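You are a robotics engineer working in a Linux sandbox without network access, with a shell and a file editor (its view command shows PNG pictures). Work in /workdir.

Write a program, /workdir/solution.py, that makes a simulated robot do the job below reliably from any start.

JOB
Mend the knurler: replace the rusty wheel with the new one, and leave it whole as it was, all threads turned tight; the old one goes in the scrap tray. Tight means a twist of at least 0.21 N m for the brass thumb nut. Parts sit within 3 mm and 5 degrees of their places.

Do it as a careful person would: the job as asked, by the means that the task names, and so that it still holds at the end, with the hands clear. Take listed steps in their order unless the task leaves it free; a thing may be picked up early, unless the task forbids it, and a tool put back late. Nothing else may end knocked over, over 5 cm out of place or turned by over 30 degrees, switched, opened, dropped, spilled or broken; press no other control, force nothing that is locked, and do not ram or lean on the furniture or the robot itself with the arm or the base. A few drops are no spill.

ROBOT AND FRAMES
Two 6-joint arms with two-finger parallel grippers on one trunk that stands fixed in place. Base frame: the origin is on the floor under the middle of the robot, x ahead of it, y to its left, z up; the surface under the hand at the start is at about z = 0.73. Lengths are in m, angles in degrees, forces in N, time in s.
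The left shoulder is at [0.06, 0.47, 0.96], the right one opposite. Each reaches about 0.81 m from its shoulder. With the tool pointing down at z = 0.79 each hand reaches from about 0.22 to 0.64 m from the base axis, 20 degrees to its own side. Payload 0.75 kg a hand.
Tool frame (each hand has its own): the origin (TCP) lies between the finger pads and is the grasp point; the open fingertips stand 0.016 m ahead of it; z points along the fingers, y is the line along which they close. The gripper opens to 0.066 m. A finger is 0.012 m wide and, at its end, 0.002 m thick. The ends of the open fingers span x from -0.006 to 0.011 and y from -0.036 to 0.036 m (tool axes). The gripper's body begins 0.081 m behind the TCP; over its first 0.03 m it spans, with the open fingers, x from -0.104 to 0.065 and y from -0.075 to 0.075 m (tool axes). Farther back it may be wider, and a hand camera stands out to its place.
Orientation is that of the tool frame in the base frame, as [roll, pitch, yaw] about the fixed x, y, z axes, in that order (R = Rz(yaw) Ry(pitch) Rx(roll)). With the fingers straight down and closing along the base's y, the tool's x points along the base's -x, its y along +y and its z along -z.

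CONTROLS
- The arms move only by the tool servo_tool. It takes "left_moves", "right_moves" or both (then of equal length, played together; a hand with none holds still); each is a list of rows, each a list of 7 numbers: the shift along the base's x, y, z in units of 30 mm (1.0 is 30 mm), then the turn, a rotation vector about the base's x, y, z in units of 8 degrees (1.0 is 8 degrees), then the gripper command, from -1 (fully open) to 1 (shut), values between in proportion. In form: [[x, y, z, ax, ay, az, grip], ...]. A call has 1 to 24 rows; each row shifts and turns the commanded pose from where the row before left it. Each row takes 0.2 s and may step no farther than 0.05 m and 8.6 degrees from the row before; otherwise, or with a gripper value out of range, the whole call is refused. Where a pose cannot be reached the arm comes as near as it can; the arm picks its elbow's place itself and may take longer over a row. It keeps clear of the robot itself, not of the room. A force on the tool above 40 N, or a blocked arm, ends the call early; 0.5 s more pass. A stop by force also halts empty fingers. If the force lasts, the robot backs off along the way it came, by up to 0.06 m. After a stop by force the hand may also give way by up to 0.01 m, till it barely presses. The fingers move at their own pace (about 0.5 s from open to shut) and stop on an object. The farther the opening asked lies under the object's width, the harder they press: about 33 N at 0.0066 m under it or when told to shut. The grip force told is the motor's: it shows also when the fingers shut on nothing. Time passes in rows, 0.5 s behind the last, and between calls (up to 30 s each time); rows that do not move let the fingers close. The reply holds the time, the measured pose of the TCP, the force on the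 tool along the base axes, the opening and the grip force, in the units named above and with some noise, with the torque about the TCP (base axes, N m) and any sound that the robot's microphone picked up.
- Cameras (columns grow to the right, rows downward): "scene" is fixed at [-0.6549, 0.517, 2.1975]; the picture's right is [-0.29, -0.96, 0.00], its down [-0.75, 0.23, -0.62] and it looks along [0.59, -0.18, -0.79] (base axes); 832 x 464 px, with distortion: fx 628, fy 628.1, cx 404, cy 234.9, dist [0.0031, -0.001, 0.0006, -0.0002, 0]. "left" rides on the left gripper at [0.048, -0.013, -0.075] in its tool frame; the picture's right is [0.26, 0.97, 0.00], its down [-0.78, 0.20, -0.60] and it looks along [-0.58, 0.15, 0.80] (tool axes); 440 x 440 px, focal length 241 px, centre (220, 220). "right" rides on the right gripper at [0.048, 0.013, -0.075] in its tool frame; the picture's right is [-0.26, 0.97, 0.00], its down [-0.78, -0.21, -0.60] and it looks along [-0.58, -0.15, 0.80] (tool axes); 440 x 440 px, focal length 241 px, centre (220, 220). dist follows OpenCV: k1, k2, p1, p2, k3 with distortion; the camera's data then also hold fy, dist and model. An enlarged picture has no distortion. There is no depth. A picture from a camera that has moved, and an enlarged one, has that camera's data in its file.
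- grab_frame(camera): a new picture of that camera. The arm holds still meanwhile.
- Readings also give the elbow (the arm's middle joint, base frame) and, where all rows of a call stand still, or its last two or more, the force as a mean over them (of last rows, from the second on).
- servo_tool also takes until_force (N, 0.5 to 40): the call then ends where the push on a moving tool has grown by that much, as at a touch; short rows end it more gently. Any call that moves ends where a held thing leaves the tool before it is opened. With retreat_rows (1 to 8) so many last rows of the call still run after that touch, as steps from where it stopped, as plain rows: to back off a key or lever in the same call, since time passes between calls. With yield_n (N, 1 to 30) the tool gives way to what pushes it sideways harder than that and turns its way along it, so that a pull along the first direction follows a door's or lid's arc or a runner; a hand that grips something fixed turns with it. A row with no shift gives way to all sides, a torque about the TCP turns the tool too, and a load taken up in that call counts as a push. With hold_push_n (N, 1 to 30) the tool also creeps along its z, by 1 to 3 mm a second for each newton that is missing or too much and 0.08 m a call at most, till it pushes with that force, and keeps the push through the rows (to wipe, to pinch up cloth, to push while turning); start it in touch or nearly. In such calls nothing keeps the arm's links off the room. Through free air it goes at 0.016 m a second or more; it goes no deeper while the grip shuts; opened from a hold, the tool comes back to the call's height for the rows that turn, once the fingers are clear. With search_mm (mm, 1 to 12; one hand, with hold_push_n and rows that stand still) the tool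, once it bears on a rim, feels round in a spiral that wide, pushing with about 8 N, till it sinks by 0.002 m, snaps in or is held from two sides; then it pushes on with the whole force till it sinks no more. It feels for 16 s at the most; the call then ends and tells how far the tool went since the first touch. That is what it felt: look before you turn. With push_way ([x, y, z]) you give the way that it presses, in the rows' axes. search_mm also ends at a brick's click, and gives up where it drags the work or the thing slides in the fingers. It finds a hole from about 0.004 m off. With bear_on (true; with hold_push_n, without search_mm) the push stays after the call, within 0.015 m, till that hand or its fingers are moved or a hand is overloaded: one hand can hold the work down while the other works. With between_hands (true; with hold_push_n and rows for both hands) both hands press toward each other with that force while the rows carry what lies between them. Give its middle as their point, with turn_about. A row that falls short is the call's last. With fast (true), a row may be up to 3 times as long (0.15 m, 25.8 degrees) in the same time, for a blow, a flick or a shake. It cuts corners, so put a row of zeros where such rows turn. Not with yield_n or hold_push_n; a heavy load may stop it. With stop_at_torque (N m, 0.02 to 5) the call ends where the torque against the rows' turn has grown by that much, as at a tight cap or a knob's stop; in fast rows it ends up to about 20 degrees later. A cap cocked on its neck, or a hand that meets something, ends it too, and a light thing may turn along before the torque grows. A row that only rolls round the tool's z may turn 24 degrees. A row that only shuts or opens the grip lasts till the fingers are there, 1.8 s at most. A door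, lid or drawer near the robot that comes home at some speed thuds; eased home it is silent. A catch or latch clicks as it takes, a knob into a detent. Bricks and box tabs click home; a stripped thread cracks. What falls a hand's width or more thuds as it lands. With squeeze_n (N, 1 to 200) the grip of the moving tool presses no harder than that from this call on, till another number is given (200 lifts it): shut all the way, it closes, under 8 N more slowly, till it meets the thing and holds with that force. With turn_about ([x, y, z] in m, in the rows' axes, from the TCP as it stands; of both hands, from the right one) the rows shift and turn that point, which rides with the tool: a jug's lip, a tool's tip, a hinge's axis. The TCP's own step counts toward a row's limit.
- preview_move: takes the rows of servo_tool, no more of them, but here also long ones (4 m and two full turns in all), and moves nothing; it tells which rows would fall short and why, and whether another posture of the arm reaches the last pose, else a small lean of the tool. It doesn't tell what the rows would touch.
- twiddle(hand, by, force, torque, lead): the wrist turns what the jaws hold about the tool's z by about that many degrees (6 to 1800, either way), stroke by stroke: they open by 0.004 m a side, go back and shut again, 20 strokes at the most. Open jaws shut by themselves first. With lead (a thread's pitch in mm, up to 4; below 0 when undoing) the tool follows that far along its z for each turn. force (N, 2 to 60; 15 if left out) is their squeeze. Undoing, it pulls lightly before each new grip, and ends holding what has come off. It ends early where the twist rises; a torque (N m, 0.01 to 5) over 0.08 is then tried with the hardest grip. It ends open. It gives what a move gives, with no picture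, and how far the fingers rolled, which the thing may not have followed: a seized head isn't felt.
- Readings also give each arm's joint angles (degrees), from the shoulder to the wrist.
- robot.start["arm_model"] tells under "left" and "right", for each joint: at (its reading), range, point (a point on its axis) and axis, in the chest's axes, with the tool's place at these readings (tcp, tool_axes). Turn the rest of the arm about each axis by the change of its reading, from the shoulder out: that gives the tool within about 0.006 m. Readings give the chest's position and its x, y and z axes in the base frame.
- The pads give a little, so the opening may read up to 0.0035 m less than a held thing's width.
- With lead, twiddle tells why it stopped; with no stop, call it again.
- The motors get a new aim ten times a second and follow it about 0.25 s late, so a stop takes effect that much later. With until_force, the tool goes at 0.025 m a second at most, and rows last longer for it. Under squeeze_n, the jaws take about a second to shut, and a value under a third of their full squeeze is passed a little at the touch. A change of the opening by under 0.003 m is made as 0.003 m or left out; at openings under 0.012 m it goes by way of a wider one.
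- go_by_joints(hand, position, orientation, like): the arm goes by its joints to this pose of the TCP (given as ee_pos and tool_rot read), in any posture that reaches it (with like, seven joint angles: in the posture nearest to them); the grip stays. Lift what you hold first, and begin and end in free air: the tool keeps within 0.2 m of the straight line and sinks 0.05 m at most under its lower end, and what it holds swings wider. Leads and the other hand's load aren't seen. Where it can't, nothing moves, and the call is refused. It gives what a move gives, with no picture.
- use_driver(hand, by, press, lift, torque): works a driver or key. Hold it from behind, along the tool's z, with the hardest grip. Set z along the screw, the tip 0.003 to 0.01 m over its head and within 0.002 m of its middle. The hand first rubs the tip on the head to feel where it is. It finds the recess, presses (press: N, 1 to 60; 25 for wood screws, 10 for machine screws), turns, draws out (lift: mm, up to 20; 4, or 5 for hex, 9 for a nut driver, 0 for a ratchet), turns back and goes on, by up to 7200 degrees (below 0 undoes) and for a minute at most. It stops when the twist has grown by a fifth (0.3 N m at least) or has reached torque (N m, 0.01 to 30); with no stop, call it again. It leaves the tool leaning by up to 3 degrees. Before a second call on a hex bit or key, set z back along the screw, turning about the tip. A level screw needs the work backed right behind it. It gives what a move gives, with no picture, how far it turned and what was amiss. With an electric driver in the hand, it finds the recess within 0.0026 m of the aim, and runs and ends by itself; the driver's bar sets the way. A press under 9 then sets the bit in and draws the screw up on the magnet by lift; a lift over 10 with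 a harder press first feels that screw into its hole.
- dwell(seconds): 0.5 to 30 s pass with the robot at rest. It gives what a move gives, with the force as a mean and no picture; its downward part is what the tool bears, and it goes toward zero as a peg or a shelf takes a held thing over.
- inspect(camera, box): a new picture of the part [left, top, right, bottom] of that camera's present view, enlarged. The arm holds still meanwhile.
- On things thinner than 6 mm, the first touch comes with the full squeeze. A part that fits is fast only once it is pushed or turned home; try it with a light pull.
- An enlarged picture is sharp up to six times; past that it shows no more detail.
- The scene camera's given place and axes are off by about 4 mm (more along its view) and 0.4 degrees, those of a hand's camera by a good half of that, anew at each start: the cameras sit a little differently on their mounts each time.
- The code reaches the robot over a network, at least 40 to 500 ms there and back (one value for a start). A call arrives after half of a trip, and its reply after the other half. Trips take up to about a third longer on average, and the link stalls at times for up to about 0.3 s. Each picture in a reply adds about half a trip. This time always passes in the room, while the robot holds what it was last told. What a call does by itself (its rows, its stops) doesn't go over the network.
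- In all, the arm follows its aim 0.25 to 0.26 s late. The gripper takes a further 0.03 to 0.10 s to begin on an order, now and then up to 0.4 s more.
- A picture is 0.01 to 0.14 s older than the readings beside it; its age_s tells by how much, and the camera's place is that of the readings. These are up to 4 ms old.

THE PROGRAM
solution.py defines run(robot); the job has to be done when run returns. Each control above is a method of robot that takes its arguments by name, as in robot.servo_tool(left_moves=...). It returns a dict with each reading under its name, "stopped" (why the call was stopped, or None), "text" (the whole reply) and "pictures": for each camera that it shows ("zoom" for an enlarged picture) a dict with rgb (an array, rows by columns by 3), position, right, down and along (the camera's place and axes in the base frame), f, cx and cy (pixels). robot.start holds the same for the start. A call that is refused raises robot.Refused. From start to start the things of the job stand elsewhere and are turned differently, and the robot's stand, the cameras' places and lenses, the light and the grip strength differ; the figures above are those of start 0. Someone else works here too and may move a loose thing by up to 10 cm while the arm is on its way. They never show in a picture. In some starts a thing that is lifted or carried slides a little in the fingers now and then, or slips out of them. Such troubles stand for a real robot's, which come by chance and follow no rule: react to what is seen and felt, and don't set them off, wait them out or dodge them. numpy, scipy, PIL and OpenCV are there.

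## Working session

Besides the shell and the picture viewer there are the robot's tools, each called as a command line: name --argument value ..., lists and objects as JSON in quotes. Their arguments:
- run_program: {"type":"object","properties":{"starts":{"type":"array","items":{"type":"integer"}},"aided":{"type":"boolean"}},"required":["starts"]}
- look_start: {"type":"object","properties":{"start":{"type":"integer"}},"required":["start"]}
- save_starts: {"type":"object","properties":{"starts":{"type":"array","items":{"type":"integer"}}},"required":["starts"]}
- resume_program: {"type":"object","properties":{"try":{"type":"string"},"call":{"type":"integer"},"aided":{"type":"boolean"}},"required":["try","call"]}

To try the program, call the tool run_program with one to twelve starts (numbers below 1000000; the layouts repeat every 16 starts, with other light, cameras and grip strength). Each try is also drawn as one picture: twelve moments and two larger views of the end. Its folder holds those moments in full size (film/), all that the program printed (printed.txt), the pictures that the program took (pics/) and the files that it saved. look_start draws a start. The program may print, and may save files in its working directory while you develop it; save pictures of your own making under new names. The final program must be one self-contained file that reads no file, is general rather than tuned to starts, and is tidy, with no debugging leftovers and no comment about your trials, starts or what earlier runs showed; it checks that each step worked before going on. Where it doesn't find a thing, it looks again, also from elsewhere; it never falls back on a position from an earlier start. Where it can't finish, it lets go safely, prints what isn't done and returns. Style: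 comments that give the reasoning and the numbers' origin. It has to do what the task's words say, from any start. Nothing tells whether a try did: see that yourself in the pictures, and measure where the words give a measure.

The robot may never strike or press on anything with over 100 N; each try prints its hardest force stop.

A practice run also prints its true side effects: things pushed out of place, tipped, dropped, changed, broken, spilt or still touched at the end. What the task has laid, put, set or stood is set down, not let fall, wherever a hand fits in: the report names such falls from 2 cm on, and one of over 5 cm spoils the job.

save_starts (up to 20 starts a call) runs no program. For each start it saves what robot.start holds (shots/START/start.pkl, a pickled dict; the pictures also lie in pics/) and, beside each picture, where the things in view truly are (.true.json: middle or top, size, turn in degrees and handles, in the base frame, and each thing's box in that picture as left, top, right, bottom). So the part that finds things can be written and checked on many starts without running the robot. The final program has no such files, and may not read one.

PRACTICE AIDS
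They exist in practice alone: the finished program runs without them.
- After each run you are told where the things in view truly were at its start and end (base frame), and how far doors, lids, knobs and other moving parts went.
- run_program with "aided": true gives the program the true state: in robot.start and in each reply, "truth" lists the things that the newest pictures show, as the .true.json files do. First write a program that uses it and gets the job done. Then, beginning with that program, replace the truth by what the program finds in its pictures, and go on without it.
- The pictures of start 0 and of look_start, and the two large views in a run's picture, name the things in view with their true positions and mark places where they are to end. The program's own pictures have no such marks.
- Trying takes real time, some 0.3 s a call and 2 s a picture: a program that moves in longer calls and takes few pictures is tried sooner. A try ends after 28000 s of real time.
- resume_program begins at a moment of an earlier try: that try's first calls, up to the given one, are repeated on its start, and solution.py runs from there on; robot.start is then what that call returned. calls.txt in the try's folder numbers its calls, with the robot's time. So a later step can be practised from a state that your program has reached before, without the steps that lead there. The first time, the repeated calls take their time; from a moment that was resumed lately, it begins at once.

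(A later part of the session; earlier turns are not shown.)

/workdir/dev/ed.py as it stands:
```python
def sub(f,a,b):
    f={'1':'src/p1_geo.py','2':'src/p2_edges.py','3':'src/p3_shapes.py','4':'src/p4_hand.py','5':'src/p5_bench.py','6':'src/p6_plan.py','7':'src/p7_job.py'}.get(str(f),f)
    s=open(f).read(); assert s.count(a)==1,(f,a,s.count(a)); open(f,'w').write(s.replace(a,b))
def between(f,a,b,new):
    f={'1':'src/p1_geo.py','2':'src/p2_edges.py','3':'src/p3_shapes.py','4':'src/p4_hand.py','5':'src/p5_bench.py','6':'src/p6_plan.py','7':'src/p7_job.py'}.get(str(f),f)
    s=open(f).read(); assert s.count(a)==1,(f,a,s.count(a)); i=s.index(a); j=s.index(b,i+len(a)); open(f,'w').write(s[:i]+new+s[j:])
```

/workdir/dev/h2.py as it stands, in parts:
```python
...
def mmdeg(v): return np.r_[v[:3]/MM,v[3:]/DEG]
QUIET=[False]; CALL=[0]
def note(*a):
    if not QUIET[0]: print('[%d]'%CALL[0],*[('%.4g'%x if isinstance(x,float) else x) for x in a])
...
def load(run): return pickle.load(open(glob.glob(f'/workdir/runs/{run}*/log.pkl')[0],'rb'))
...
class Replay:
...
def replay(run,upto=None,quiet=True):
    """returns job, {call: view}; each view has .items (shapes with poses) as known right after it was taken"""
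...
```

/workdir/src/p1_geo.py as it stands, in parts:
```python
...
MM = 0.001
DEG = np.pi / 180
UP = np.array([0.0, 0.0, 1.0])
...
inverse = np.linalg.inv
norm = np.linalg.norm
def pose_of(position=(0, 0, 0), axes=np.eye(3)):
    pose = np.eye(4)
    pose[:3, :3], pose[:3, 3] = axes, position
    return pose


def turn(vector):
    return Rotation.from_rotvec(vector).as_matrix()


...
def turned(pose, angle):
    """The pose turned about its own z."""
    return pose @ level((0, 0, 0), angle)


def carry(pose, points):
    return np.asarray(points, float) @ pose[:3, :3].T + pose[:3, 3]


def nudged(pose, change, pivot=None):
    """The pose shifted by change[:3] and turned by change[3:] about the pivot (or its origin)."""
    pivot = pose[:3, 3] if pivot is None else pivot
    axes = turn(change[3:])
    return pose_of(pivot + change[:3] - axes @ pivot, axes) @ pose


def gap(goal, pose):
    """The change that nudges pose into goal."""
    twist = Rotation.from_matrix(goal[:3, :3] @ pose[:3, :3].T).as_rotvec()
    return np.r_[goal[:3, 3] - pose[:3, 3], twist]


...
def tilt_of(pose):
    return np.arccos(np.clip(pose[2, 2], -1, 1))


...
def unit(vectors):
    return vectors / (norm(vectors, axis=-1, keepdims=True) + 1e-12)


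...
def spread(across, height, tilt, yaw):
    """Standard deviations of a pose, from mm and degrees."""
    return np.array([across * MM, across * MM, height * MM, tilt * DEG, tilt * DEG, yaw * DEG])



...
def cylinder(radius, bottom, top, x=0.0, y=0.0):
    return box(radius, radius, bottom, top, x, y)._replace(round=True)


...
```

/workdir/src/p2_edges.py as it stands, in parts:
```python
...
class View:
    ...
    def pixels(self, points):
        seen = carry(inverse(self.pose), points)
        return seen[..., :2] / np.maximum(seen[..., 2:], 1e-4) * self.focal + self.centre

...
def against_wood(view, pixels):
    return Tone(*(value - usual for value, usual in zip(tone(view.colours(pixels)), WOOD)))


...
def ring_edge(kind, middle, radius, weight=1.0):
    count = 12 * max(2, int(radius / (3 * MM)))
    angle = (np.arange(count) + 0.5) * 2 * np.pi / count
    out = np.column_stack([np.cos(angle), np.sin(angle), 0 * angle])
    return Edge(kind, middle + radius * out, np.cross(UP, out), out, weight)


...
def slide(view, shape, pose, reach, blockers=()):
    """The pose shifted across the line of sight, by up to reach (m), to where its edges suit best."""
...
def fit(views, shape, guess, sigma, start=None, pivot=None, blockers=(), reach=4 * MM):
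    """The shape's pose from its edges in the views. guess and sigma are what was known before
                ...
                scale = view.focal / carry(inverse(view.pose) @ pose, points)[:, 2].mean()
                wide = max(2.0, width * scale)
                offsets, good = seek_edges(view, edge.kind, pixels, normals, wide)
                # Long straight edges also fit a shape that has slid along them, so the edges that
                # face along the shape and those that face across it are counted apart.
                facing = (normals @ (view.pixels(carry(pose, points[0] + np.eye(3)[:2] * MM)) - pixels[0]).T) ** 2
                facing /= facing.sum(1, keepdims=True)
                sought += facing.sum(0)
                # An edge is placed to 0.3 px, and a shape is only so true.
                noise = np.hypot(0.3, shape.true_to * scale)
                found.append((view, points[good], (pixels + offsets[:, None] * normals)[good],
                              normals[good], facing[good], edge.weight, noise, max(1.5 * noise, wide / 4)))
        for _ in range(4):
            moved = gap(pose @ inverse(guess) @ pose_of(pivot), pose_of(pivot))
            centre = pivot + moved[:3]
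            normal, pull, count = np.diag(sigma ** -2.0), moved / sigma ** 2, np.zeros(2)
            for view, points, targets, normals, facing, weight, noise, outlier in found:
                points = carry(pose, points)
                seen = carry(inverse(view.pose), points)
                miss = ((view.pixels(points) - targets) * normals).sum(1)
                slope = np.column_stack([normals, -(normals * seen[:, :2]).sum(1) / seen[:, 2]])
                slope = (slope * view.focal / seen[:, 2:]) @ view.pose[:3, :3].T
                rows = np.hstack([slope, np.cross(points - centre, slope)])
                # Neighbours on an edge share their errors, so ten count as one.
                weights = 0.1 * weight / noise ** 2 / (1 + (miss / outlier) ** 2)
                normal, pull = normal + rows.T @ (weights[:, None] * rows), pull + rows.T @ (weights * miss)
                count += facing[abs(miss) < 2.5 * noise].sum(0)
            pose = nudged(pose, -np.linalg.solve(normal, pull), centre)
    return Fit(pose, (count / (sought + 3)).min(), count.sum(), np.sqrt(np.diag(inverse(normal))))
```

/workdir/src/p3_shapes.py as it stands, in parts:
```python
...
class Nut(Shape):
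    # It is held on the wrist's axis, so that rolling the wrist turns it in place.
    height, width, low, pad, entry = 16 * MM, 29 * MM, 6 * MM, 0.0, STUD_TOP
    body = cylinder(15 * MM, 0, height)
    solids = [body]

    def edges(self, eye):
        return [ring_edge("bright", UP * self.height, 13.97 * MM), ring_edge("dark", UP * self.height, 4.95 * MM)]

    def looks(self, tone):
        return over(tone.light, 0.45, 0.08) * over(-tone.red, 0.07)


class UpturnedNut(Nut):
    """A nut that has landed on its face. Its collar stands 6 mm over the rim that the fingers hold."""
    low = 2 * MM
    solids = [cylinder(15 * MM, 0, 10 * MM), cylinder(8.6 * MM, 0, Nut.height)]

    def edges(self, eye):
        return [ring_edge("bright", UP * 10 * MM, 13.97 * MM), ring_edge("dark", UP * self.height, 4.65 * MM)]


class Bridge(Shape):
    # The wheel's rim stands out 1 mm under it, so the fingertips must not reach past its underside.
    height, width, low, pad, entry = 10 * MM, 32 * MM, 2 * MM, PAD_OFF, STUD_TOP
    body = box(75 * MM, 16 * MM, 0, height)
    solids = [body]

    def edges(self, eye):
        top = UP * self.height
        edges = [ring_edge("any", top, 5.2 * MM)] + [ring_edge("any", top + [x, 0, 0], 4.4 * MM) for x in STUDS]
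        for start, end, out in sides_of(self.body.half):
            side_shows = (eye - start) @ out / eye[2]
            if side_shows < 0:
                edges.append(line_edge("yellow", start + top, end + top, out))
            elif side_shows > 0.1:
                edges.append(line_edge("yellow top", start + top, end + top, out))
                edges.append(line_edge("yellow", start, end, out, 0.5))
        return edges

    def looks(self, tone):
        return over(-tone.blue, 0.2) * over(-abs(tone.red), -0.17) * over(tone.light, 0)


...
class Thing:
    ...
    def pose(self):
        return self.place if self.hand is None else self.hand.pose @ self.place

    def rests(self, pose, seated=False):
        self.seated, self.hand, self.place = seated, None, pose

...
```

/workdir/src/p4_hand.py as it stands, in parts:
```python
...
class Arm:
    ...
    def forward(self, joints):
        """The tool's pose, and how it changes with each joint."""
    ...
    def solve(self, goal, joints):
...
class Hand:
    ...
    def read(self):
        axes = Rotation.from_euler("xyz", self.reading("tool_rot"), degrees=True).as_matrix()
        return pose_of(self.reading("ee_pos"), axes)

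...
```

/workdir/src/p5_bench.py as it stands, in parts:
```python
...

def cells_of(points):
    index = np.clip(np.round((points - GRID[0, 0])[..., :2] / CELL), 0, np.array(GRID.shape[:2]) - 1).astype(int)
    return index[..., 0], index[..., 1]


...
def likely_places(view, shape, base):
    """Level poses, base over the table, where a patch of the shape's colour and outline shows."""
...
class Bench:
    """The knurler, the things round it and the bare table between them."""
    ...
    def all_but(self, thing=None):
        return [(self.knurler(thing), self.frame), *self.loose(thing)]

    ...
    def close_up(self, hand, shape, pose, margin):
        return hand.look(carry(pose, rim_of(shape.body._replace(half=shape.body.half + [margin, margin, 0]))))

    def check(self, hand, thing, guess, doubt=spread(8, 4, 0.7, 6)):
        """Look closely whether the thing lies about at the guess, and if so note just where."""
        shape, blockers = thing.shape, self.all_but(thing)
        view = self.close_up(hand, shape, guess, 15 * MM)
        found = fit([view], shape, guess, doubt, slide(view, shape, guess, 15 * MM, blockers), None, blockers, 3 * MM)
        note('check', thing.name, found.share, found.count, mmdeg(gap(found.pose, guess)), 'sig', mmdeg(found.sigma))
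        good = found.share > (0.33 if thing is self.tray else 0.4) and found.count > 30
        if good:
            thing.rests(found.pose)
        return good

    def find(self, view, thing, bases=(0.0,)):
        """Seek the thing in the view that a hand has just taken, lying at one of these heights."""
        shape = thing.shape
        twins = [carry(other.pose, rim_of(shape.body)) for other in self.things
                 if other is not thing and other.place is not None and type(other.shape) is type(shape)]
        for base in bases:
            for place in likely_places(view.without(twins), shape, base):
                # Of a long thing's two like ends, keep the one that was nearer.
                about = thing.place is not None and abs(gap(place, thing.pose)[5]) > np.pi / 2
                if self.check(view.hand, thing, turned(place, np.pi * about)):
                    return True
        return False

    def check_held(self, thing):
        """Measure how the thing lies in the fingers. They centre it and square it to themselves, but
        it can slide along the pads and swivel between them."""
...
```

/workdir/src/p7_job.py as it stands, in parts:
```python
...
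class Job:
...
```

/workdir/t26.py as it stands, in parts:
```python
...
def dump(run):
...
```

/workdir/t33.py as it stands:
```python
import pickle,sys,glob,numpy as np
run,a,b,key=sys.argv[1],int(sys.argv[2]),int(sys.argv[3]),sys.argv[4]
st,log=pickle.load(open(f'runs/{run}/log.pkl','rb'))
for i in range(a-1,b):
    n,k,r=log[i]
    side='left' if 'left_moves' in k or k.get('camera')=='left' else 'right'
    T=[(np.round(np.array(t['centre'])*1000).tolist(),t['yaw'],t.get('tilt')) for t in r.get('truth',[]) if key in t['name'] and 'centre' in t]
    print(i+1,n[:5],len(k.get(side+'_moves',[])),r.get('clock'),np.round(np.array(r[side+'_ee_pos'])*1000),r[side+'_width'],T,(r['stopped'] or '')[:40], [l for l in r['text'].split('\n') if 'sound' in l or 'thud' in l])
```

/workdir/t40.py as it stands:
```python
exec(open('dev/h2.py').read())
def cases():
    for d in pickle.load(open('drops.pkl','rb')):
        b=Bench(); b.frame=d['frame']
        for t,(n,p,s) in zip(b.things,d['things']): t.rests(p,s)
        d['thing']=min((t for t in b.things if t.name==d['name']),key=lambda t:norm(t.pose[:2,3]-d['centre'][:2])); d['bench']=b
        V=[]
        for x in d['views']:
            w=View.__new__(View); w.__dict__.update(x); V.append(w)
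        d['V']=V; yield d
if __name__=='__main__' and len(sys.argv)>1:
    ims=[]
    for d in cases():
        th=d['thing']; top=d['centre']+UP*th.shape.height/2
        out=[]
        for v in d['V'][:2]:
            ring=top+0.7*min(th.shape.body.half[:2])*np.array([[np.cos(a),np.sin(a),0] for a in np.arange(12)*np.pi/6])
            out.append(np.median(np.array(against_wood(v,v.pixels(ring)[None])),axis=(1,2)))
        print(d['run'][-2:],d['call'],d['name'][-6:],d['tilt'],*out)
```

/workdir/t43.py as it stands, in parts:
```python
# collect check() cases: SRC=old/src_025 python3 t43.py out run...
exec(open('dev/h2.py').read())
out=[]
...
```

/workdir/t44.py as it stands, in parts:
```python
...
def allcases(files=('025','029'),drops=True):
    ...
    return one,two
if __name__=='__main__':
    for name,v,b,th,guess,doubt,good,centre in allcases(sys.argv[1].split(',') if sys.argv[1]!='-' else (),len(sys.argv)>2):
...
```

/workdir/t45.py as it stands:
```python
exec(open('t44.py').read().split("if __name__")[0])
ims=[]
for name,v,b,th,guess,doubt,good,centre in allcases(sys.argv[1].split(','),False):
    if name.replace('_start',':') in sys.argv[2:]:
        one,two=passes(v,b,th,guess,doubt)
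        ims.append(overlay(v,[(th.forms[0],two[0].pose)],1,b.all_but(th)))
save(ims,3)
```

View /workdir/pics/m.png

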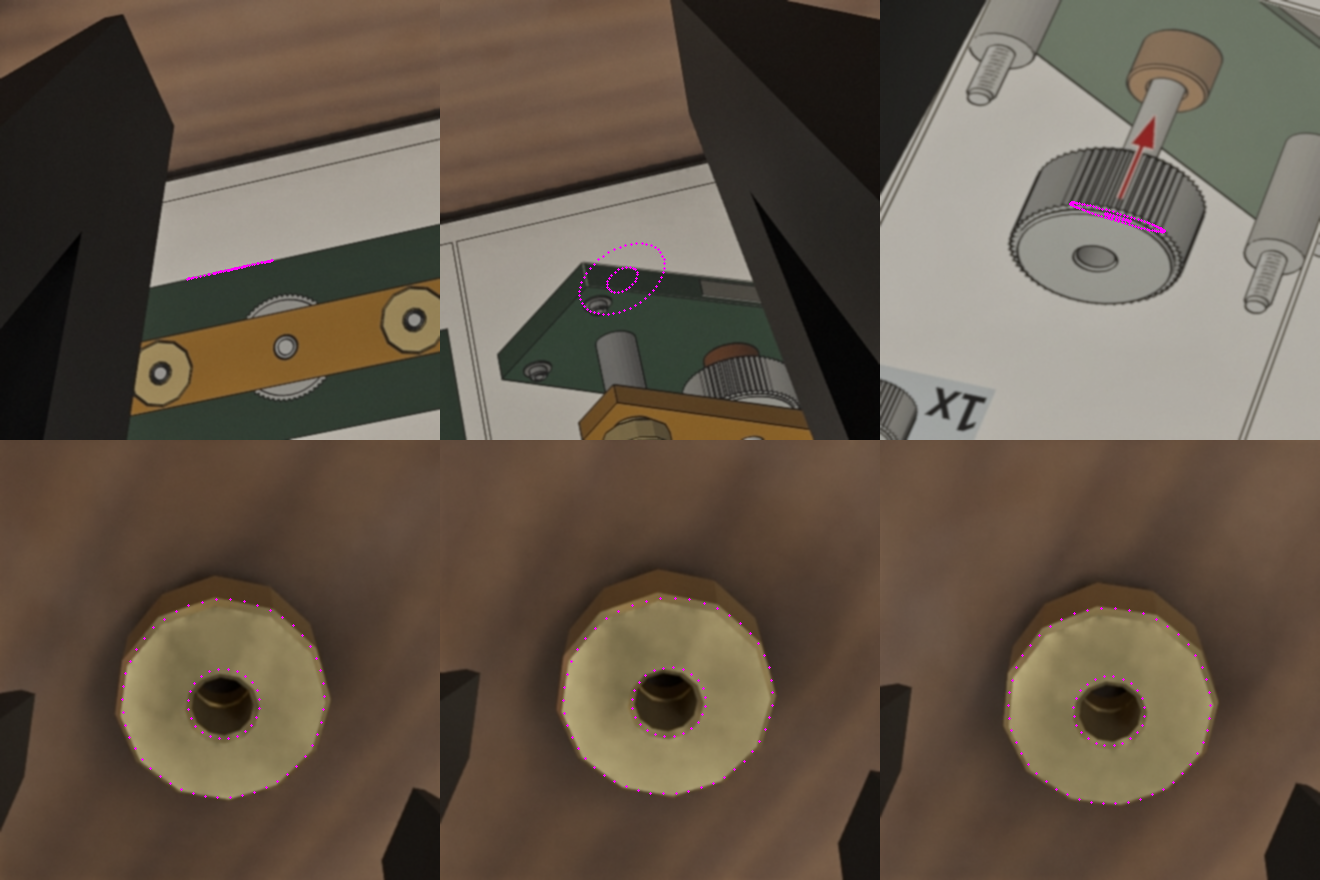

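```bash
cd /workdir && cat > /tmp/e2.py <<'EOF'
exec(open('dev/ed.py').read())
sub(2,'''                # An edge is placed to 0.3 px, and a shape is only so true.
                noise = np.hypot(0.3, shape.true_to * scale)
                found.append((view, points[good], (pixels + offsets[:, None] * normals)[good],
                              normals[good], facing[good], edge.weight, noise, max(1.5 * noise, wide / 4)))''','''                # An edge is placed to 0.3 px, and a shape is only so true.
                noise = np.hypot(0.3, shape.true_to * scale) / np.sqrt(edge.weight)
                found.append((view, points[good], (pixels + offsets[:, None] * normals)[good],
                              normals[good], facing[good], noise, max(1.5 * noise, wide / 4)))''')
sub(2,'for view, points, targets, normals, facing, weight, noise, outlier in found:','for view, points, targets, normals, facing, noise, outlier in found:')
sub(2,'weights = 0.1 * weight / noise ** 2','weights = 0.1 / noise ** 2')
sub(3,'''        return [ring_edge("bright", UP * self.height, 13.97 * MM), ring_edge("dark", UP * self.height, 4.95 * MM)]''','''        # The hole's chamfer, from 4.2 to 4.95 mm, may look as light as the face or as dark as the bore.
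        return [ring_edge("bright", UP * self.rim, 13.97 * MM), ring_edge("dark", UP * self.height, 4.6 * MM, 0.25)]''')
sub(3,'''    body = cylinder(15 * MM, 0, height)
    solids = [body]
''','''    rim = height
    body = cylinder(15 * MM, 0, height)
    solids = [body]
''')
between(3,'class UpturnedNut(Nut):','class Bridge','''class UpturnedNut(Nut):
    """A nut that has landed on its face, with its collar up."""
    rim, low = 10 * MM, 2 * MM
    solids = [cylinder(15 * MM, 0, rim), cylinder(8.6 * MM, 0, Nut.height)]


''')
between(5,'    def check(self, hand, thing, guess','    def find(self','''    def check(self, hand, thing, guess, doubt=spread(8, 4, 0.7, 6)):
        """Look closely whether the thing lies about at the guess, and if so note just where and how."""
        view, blockers = self.close_up(hand, thing.shape, guess, 15 * MM), self.all_but(thing)
        top = carry(guess, UP * thing.shape.height)

        def best(starts, sigma):
            fits = [(fit([view], shape, start, sigma, slide(view, shape, start, 15 * MM, blockers), top, blockers, 3 * MM), shape)
                    for shape in thing.forms for start in starts]
            return max(fits, key=lambda pair: pair[0].share - (tilt_of(pair[0].pose) > STEEPEST))

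        found, shape = best([guess], doubt)
        # A part that has fallen may lean on something. But with a free tilt the leaflet's drawings fit
        # too, so that is not tried amid clutter, and it has to fit clearly better.
        if found.share < 0.75 and thing.seat is not None and thing.place is not None and self.clutter[cells_of(top)] < 15 * MM:
            tips = [np.zeros(3), *(turn(UP * way) @ [STEEPEST / 2, 0, 0] for way in np.arange(6) * np.pi / 3)]
            tipped, form = best([nudged(guess, np.r_[0, 0, 0, tip], top) for tip in tips], spread(8, 8, 15, 10))
            if tipped.share > max(0.5, found.share + 0.2) and tilt_of(tipped.pose) < STEEPEST:
                found, shape = tipped, form
        note('check', thing.name, type(shape).__name__, found.share, found.count, mmdeg(gap(found.pose, guess)), 'sig', mmdeg(found.sigma))
        good = found.share > (0.33 if thing is self.tray else 0.4) and found.count > 30
        if good:
            thing.shape = shape
            thing.rests(found.pose)
        return good

''')
sub(5,'''

def cells_of(points):''','''# A part that leans by more than this stands on its edge, or topples.
STEEPEST = 44 * DEG


def cells_of(points):''')
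EOF
python3 /tmp/e2.py && sed -n 1,12p src/p5_bench.py && cat > t46.py <<'EOF'
exec(open('t44.py').read().split("if __name__")[0])
QUIET[0]=True
for name,v,b,th,guess,doubt,good,centre in allcases(sys.argv[1].split(',') if sys.argv[1]!='-' else (),len(sys.argv)>2):
    if th is b.tray: continue
    b.close_up=lambda *a:v; bl=b.all_but(th); dd=spread(8,4,.7,6) if doubt is None else doubt
    one=[fit([v],s,guess,dd,slide(v,s,guess,15*MM,bl),None,bl,3*MM).share for s in th.forms]
    new=b.check(None,th,guess,dd)
    ref=centre if centre is not None else carry(guess,UP*th.shape.height/2)
    print(name.replace('_start',':'),th.name[-6:],good,new,'C' if doubt is not None else '-',' '.join('%.2f'%f for f in one),*((type(th.shape).__name__,'t%.0f'%(tilt_of(th.pose)/DEG),np.round((carry(th.pose,UP*th.shape.height/2)-ref)/MM).astype(int)) if new else ()),flush=True)
EOF
(python3 t46.py 025 > /tmp/a.txt & python3 t46.py 029 d > /tmp/b.txt; wait); cat /tmp/a.txt /tmp/b.txt > /tmp/c.txt; echo changed; grep 'True False\|False True' /tmp/c.txt; echo upturned/tilted; grep 'Upturned\| t[3-9] \| t[1-9][0-9] ' /tmp/c.txt | cut -c1-90; echo margins;  grep ' Nut ' /tmp/c.txt | awk '$8-$9<0.2' | cut -c1-90
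```

```text
# ---------------------------------------------------------------- what is where

# The part of the table that the hands can reach, in cells.
CELL = 2 * MM
GRID = np.stack(np.meshgrid(np.arange(0.1, 0.8, CELL), np.arange(-0.6, 0.6, CELL), TABLE, indexing="ij"), -1)[:, :, 0]
# A part that leans by more than this stands on its edge, or topples.
STEEPEST = 44 * DEG


def cells_of(points):
changed
25:33 167 bridge False True - 0.06 Bridge t1 [ -4  -3 -46]
25:48 222 mb nut False True - 0.30 0.12 Nut t20 [-3 -8 -6]
upturned/tilted
25:39 93 mb nut True True - 0.65 0.92 UpturnedNut t0 [2 0 2]
25:39 96 mb nut True True - 0.63 0.90 UpturnedNut t0 [ 2 -6  2]
25:39 269 mb nut True True - 0.51 0.79 UpturnedNut t0 [ 2 -1 -3]
25:48 222 mb nut False True - 0.30 0.12 Nut t20 [-3 -8 -6]
drop0 tilt16 bridge None True - 0.36 Bridge t15 [-1 -1  1]
drop1 tilt20  wheel None True - 0.30 Wheel t19 [0 1 3]
drop2 tilt163  wheel None True - 0.33 Wheel t18 [0 1 0]
drop5 tilt180 mb nut None True - 0.65 0.92 UpturnedNut t0 [0 1 0]
drop6 tilt144 mb nut None True - 0.19 0.15 UpturnedNut t34 [-2 -1  5]
drop8 tilt180 mb nut None True - 0.63 0.92 UpturnedNut t0 [-1 -1  1]
drop12 tilt180 mb nut None True - 0.78 0.92 UpturnedNut t0 [-5 -4  1]
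drop13 tilt180 mb nut None True - 0.69 0.90 UpturnedNut t0 [-5 -4  1]
drop14 tilt180 mb nut None True - 0.67 0.84 UpturnedNut t0 [ 1 -5  2]
drop15 tilt180 mb nut None True - 0.73 0.92 UpturnedNut t0 [-5 -5  1]
drop16 tilt180 mb nut None True - 0.67 0.81 UpturnedNut t0 [ 1 -1  2]
drop17 tilt180 mb nut None True - 0.60 0.82 UpturnedNut t0 [ 1 -2  1]
drop18 tilt180 mb nut None True - 0.73 0.77 UpturnedNut t0 [ 1  1 -1]
drop19 tilt180 mb nut None True - 0.73 0.92 UpturnedNut t0 [0 0 0]
drop21 tilt180 mb nut None True - 0.76 0.77 UpturnedNut t0 [ 0  1 -1]
drop22 tilt180 mb nut None True - 0.72 0.92 UpturnedNut t0 [-1  0  1]
drop23 tilt180 mb nut None True - 0.68 0.92 UpturnedNut t0 [1 0 0]
drop24 tilt180 mb nut None True - 0.73 0.92 UpturnedNut t0 [-1 -1  0]
drop26 tilt180 mb nut None True - 0.73 0.92 UpturnedNut t0 [-2  0  2]
drop27 tilt180 mb nut None True - 0.73 0.92 UpturnedNut t0 [-1  0  1]
drop29 tilt180 mb nut None True - 0.73 0.92 UpturnedNut t0 [-1  0  0]
margins
25:29 242 mb nut True True C 0.75 0.56 Nut t1 [ 1  0 -1]
25:33 260 mb nut True True C 0.72 0.54 Nut t0 [ 0  0 -1]
25:34 304 mb nut True True C 0.87 0.67 Nut t0 [ 0  0 -1]
25:35 238 mb nut True True C 0.75 0.57 Nut t0 [ 0  0 -1]
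25:48 175 mb nut True True - 0.76 0.57 Nut t0 [-1  0  3]
25:48 222 mb nut False True - 0.30 0.12 Nut t20 [-3 -8 -6]
25:60 235 mb nut True True C 0.73 0.56 Nut t0 [ 0  0 -1]
29:48 168 mb nut True True - 0.71 0.53 Nut t0 [-1  0  3]
29:48 247 mb nut True True C 0.74 0.54 Nut t0 [ 1  0 -1]
29:75 233 mb nut True True C 0.88 0.69 Nut t0 [ 0  0 -1]
```

```bash
cd /workdir && python3 t45.py 025 "25:48 222" "25:33 167" "25:39 269"; python3 t33.py 025_start48 221 222 thumb; cat > t47.py <<'EOF'
exec(open('dev/h2.py').read())
R=[]; of=Bench.fix
def fix(self,view,rough=False):
    g=of(self,view,rough); R.append((run,CALL[0],g,rough,mmdeg(view.hand.error))); return g
Bench.fix=fix
for run in ('029_start72','029_start73','029_start75','029_start45','029_start48'): replay(run)
pickle.dump(R,open(sys.argv[1],'wb'))
EOF
(SRC=old/src_027 python3 t47.py /tmp/f0.pkl & python3 t47.py /tmp/f1.pkl; wait); python3 - <<'EOF'
import pickle,numpy as np
np.set_printoptions(precision=2,suppress=True)
a={x[:2]+(x[3],):x for x in pickle.load(open('/tmp/f0.pkl','rb'))}; b={x[:2]+(x[3],):x for x in pickle.load(open('/tmp/f1.pkl','rb'))}
K=[k for k in a if k in b]; print(len(a),len(b),len(K),[k for k in K if a[k][2]!=b[k][2]])
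D=np.array([b[k][4]-a[k][4] for k in K if not k[2]]); print(D.std(0),abs(D).max(0))
EOF
```

```text
Trying again: a thumb nut has left the fingers
replay ended: End('call 95: asked servo_tool, logged go_by_joints') 95
Trying again: the fingers missed a thumb nut
replay ended: End('call 74: asked grab_frame, logged servo_tool') 74
replay ended: End('call 120: asked inspect, logged servo_tool') 120
Trying again: a thumb nut has left the fingers
replay ended: End('call 58: asked grab_frame, logged inspect') 58
replay ended: End('call 13: asked inspect, logged servo_tool') 13
Trying again: a thumb nut did not catch its thread
110 23 23 []
[0.12 0.1  0.09 0.02 0.03 0.09] [0.67 0.16 0.27 0.03 0.08 0.18]Traceback (most recent call last):
  File "/workdir/t33.py", line 8, in <module>
    print(i+1,n[:5],len(k.get(side+'_moves',[])),r.get('clock'),np.round(np.array(r[side+'_ee_pos'])*1000),r[side+'_width'],T,(r['stopped'] or '')[:40], [l for l in r['text'].split('\n') if 'sound' in l or 'thud' in l])
                                                                                  ~^^^^^^^^^^^^^^^^
KeyError: 'left_ee_pos'
```

View /workdir/pics/m.png

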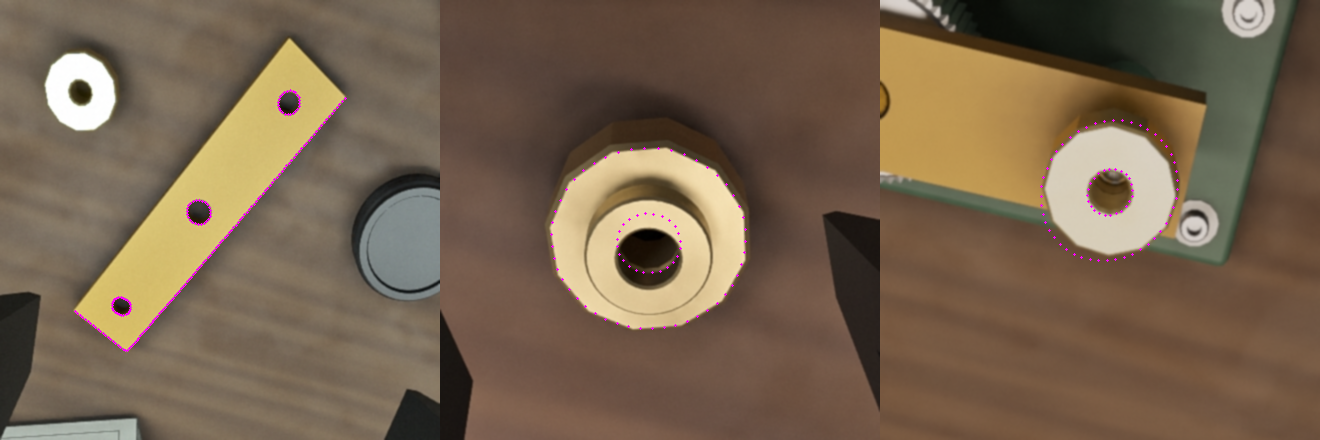

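```bash
cd /workdir && cat > t48.py <<'EOF'
exec(open('t44.py').read().split("if __name__")[0])
for name,v,b,th,guess,doubt,good,centre in allcases(['025'],False):
    if name.replace('_start',':') in sys.argv[1:]:
        bl=b.all_but(th); top=carry(guess,UP*th.shape.height); print(name,carry(inverse(b.frame),guess[:3,3])/MM,(v.pose[:3,3]-top)/MM,[(t.name,t.seated,carry(inverse(b.frame),t.pose[:3,3])/MM) for t in b.nuts])
        tips = [np.zeros(3), *(turn(UP * way) @ [STEEPEST / 2, 0, 0] for way in np.arange(6) * np.pi / 3)]
        for t in tips:
            st=nudged(guess,np.r_[0,0,0,t],top); s=th.forms[0]
            f=fit([v],s,st,spread(8,8,15,10),slide(v,s,st,15*MM,bl),top,bl,3*MM); print('%.2f'%f.share,f.count,tilt_of(f.pose)/DEG,carry(inverse(b.frame),f.pose[:3,3])/MM)
EOF
python3 t48.py "25:48 222"; grep -a "^\[22[0-9]\]" runs/025_start48/notes.txt | cut -c1-140
```

```text
25_start48 222 [-56.89  -0.74 103.57] [-68.39 -77.04 269.49] [('a thumb nut', False, array([-56.89,  -0.74, 103.57])), ('a thumb nut', False, array([-134.04,  115.8 ,    0.  ]))]
0.34 33.0 10.366498021635552 [-55.17 -12.52  99.02]
0.36 34.0 8.189877598614885 [-56.88 -10.85  95.8 ]
0.36 34.0 13.187978076782523 [-58.92 -11.45  96.66]
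0.42 42.0 13.437134269380229 [-56.32 -14.76 102.43]
0.37 37.0 13.06633566018764 [-53.91 -12.16  97.47]
0.50 41.0 19.91027254833475 [-50.8   -8.37  97.72]
0.24 19.0 20.757843624682888 [-54.7   -6.71 104.77]
[221] fix left True True 0.4834 322 err [ 5.31 -0.64 -1.96 -5.02  1.8   0.06] sig [2.16 2.04 1.02 0.4  0.46 0.17]
[222] check a thumb nut 0.2061 18 [-6.17 -6.55 -2.54  0.01  0.05 -0.43] sig [0.64 0.71 2.87 0.7  0.7  5.96]
[223] check a thumb nut 0.3546 10 [ 2.45  1.68  0.53 -0.01  0.02 -0.  ] sig [1.08 1.17 3.91 0.7  0.7  6.  ]
[224] check a thumb nut 0.2263 15 [ 1.95 -2.91  0.26  0.08 -0.1   0.  ] sig [4.   2.9  3.09 0.67 0.62 6.  ]
[225] check a thumb nut 0.05344 7 [-0.4  -3.82 -0.96  0.01  0.   -0.  ] sig [2.21 3.31 3.47 0.7  0.69 6.  ]
[226] check a thumb nut 0.3546 10 [ 0.4   1.59  0.46 -0.01  0.01 -0.  ] sig [1.08 1.17 3.91 0.7  0.7  6.  ]
[227] check a thumb nut 0.2354 15 [ 1.43 -2.23  0.05  0.01 -0.03  0.  ] sig [3.99 2.9  3.09 0.67 0.63 6.  ]
[228] check a thumb nut 0.1146 9 [2.23 2.28 0.67 0.   0.   0.  ] sig [2.44 1.86 3.67 0.7  0.69 6.  ]
[229] check a thumb nut 0.9227 72 [-0.31 -2.39  1.76  0.03  0.02 -0.  ] sig [0.41 0.45 1.42 0.66 0.66 6.  ]
```

```bash
cd /workdir && cat > /tmp/e3.py <<'EOF'
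exec(open('dev/ed.py').read())
between(5,'            tips = [np.zeros(3)','                found, shape = tipped','''            changes = [np.r_[deeper * MM * unit(top - view.pose[:3, 3]), 0, 0, 0] for deeper in (-20, 0, 20, 40)]
            changes += [np.r_[0, 0, 0, turn(UP * way * DEG) @ [STEEPEST / 2, 0, 0]] for way in range(0, 360, 60)]
            tipped, form = best([nudged(guess, change, top) for change in changes], spread(8, 8, 15, 10))
            if tipped.share > max(0.55, found.share + 0.2) and tilt_of(tipped.pose) < STEEPEST:
''')
EOF
python3 /tmp/e3.py; sed -i 's/^QUIET\[0\]=True/QUIET[0]=True; S=[0]\ndef note(*a): S[0]=a[3]/; s/type(th.shape).__name__,/type(th.shape).__name__,"%.2f"%S[0],/' t46.py; (python3 t46.py 025 > /tmp/a.txt & python3 t46.py 029 d > /tmp/b.txt; wait); cat /tmp/a.txt /tmp/b.txt > /tmp/c.txt; echo changed; grep 'True False\|False True' /tmp/c.txt; echo tilted; grep ' t[3-9] \| t[1-9][0-9] \|^drop.*False' /tmp/c.txt | cut -c1-90; cat > t49.py <<'EOF'
exec(open('t40.py').read().split("if __name__")[0])
for i,d in enumerate(cases()):
    th=d['thing']; v=d['V'][0]; b=d['bench']; s=th.shape; top=d['centre']+UP*s.height/2
    ring=top+0.7*min(s.body.half[:2])*np.array([[np.cos(a),np.sin(a),0] for a in np.arange(12)*np.pi/6])
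    out=[]
    for base in (0,14*MM):
        P=list(likely_places(v,s,base)); out.append([int(norm(p[:2,3]-top[:2])/MM) for p in P])
    print(i,d['name'][-6:],d['tilt'],np.median(np.array(against_wood(v,v.pixels(ring)[None])),axis=(1,2)),out)
EOF
python3 t49.py
```

```text
changed
25:33 167 bridge False True - 0.06 Bridge 0.95 t1 [ -4  -3 -46]
25:45 248  wheel False True - 0.01 Wheel 0.94 t35 [ 14   5 -27]
25:48 202 mb nut False True - 0.36 0.19 Nut 0.92 t1 [  6   1 -37]
25:48 222 mb nut False True - 0.30 0.12 Nut 0.92 t2 [  2   2 -38]
25:48 243 mb nut False True - 0.31 0.17 Nut 0.92 t2 [  2   0 -41]
25:48 264 mb nut False True - 0.32 0.09 Nut 0.92 t2 [  2   1 -38]
tilted
25:45 248  wheel False True - 0.01 Wheel 0.94 t35 [ 14   5 -27]
drop0 tilt16 bridge None True - 0.36 Bridge 0.92 t15 [-1 -1  1]
drop1 tilt20  wheel None True - 0.30 Wheel 0.67 t19 [0 1 3]
drop2 tilt163  wheel None True - 0.33 Wheel 0.93 t18 [0 1 0]
drop3 tilt90 bridge None False - 0.04
drop4 tilt180 mb nut None False - 0.00 0.00
drop6 tilt144 mb nut None False - 0.19 0.15
0 bridge 16 [-0.01 -0.4   0.4 ] [[5], [8]]
1  wheel 20 [-0.17  0.13  0.44] [[7], [2]]
2  wheel 163 [-0.16  0.14  0.92] [[6], [3]]
3 bridge 90 [ 0.06 -0.35 -0.42] [[11], [4]]
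4 mb nut 180 [-0.22  0.17 -0.23] [[102, 510, 458], [94, 535, 430]]
5 mb nut 180 [-0.21  0.05  1.02] [[0, 97, 166], [91, 6, 159]]
6 mb nut 144 [-0.11 -0.11 -0.06] [[127, 106, 494], [119, 101, 289]]
7  wheel 180 [-0.26  0.2   1.  ] [[5, 263, 420], [2, 246, 394]]
8 mb nut 180 [-0.2  -0.    0.86] [[1, 91, 281], [5, 87, 260]]
9  wheel 0 [-0.23  0.19  1.05] [[2, 362, 309], [1, 339, 282]]
10  wheel 180 [-0.23  0.19  1.09] [[2, 364, 314], [1, 340, 291]]
11  wheel 0 [-0.23  0.19  1.01] [[4, 370, 319], [1, 346, 290]]
12 mb nut 180 [-0.14 -0.02  0.43] [[7, 83, 95], [10, 73, 86]]
13 mb nut 180 [-0.18  0.06  0.62] [[7, 73, 87], [11, 65, 77]]
14 mb nut 180 [-0.19 -0.04  0.91] [[1, 189, 325], [7, 177, 306]]
15 mb nut 180 [-0.1  -0.   -0.07] [[9, 63, 75], [10, 54, 68]]
16 mb nut 180 [-0.11 -0.1   0.87] [[1, 186, 135], [5, 175, 360]]
17 mb nut 180 [-0.12 -0.1   0.87] [[1, 179, 76], [5, 168, 69]]
18 mb nut 180 [-0.19 -0.08  0.98] [[171, 3, 120], [162, 1, 113]]
19 mb nut 180 [-0.16 -0.09  0.96] [[0, 103, 192], [5, 99, 157]]
20  wheel 180 [-0.22  0.19  1.11] [[1, 426, 365], [5, 398, 341]]
21 mb nut 180 [-0.16 -0.08  0.95] [[2, 183, 33], [1, 172, 38]]
22 mb nut 180 [-0.14 -0.09  0.96] [[0, 94, 190], [5, 178, 91]]
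23 mb nut 180 [-0.17 -0.06  0.99] [[1, 192, 175], [4, 180, 158]]
24 mb nut 180 [-0.13 -0.09  0.86] [[2, 95, 195], [5, 89, 585]]
25  wheel 180 [-0.19  0.17  0.58] [[13, 503, 529], [11, 471, 493]]
26 mb nut 180 [-0.15 -0.09  0.94] [[1, 94, 601], [5, 90, 191]]
27 mb nut 180 [-0.16 -0.09  0.96] [[1, 89, 285], [5, 86, 271]]
28  wheel 180 [-0.19  0.17  0.58] [[13, 477, 437], [11, 446, 564]]
29 mb nut 180 [-0.16 -0.1   0.95] [[1, 91, 597], [5, 280, 86]]
```

```bash
cd /workdir && grep -ah " leg " runs/025*/notes.txt runs/029*/notes.txt runs/024*/notes.txt | awk '{for(i=1;i<=NF;i++) if($i=="lean") print $4, int($(i+1)+0.5), $(i+2)}' | sort | uniq -c | sort -k2,2 -k3,3n; cat > t50.py <<'EOF'
exec(open('dev/h2.py').read())
for run in ('029_start72','029_start48','029_start39'):
    job=Job(Replay(run))
    for h in job.hands:
        s=np.sign(h.arm.shoulder[1]); j0=h.arm.solve(h.home,h.joints)
        print(h.side,'home',j0/DEG,'hand',h.arm.hand,h.arm.reach,h.arm.shoulder)
        for x,z in ((.33,1.05),(.38,1.05)):
          for roll in (-45,45):
            base=pose_of([x,0,z],np.column_stack([UP,np.cross([0,-s,0],UP),[0,-s,0]]))
            for back in (0,.08):
                g=turned(base,roll*DEG)@pose_of([0,0,-.012-back]); j=h.arm.solve(g,j0)
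                print('  ',x,roll,back,j/DEG,mmdeg(gap(h.arm.forward(j)[0],g)).round(1))
    break
EOF
python3 t50.py
```

```text
     50 bridge 0 True
      1 new 0 False
     19 new 0 True
      1 new 3 True
      1 new 9 True
      1 new 12 True
      2 new 16 True
      3 new 20 True
      2 rusty 0 False
     13 rusty 0 True
      2 rusty 3 True
      1 rusty 6 True
      3 rusty 9 True
      2 rusty 12 True
      3 rusty 16 True
      2 rusty 24 True
     86 thumb 0 True
     24 thumb 1 True
      1 thumb 2 True
      2 thumb 3 True
      2 thumb 4 True
      1 thumb 5 True
      2 thumb 6 True
      1 thumb 12 True
left home [ 18.56 -25.02 126.03   0.01  79.03  18.52] hand 0.19974658945774268 0.6058394833958713 [0.06 0.47 0.96]
   0.33 -45 0 [ 43.72  15.27 112.52 120.42  56.89  87.91] [-0.  0. -0. -0. -0.  0.]
   0.33 -45 0.08 [ 33.42   7.71 123.94 113.73  65.69  88.11] [-0.  0. -0.  0.  0.  0.]
   0.33 45 0 [ 43.71  15.27 112.49 120.34  56.94  -2.03] [-0.  0.  0. -0.  0. -0.]
   0.33 45 0.08 [ 33.41   7.72 123.91 113.66  65.74  -1.84] [-0.  0.  0.  0.  0. -0.]
   0.38 -45 0 [ 38.9   21.   103.24 114.47  58.72  93.75] [-0.  0. -0.  0.  0.  0.]
   0.38 -45 0.08 [ 29.11  14.16 114.25 109.14  67.58  92.7 ] [-0.  0. -0.  0.  0.  0.]
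   0.38 45 0 [ 38.89  21.01 103.21 114.4   58.77   3.81] [-0.  0.  0.  0.  0. -0.]
   0.38 45 0.08 [ 29.1   14.17 114.22 109.07  67.63   2.75] [-0.  0. -0.  0.  0. -0.]
right home [ 18.56 -25.01 126.02   0.01  79.04  18.51] hand 0.19974869211086213 0.6059001263650304 [ 0.06 -0.47  0.96]
   0.33 -45 0 [ 43.7   15.28 112.5  120.34  56.94  -2.04] [-0. -0.  0.  0.  0.  0.]
   0.33 -45 0.08 [ 33.41   7.73 123.91 113.66  65.74  -1.85] [-0. -0.  0. -0.  0.  0.]
   0.33 45 0 [ 43.72  15.27 112.53 120.43  56.9   87.9 ] [-0. -0. -0.  0. -0. -0.]
   0.33 45 0.08 [ 33.42   7.72 123.95 113.74  65.7   88.1 ] [-0. -0. -0. -0.  0. -0.]
   0.38 -45 0 [ 38.88  21.02 103.21 114.4   58.78   3.8 ] [-0. -0.  0. -0.  0.  0.]
   0.38 -45 0.08 [ 29.1   14.18 114.23 109.07  67.64   2.74] [-0. -0. -0. -0.  0.  0.]
   0.38 45 0 [ 38.89  21.01 103.25 114.48  58.73  93.74] [-0. -0. -0. -0.  0. -0.]
   0.38 45 0.08 [ 29.11  14.17 114.26 109.14  67.59  92.7 ] [-0. -0. -0. -0.  0. -0.]
```

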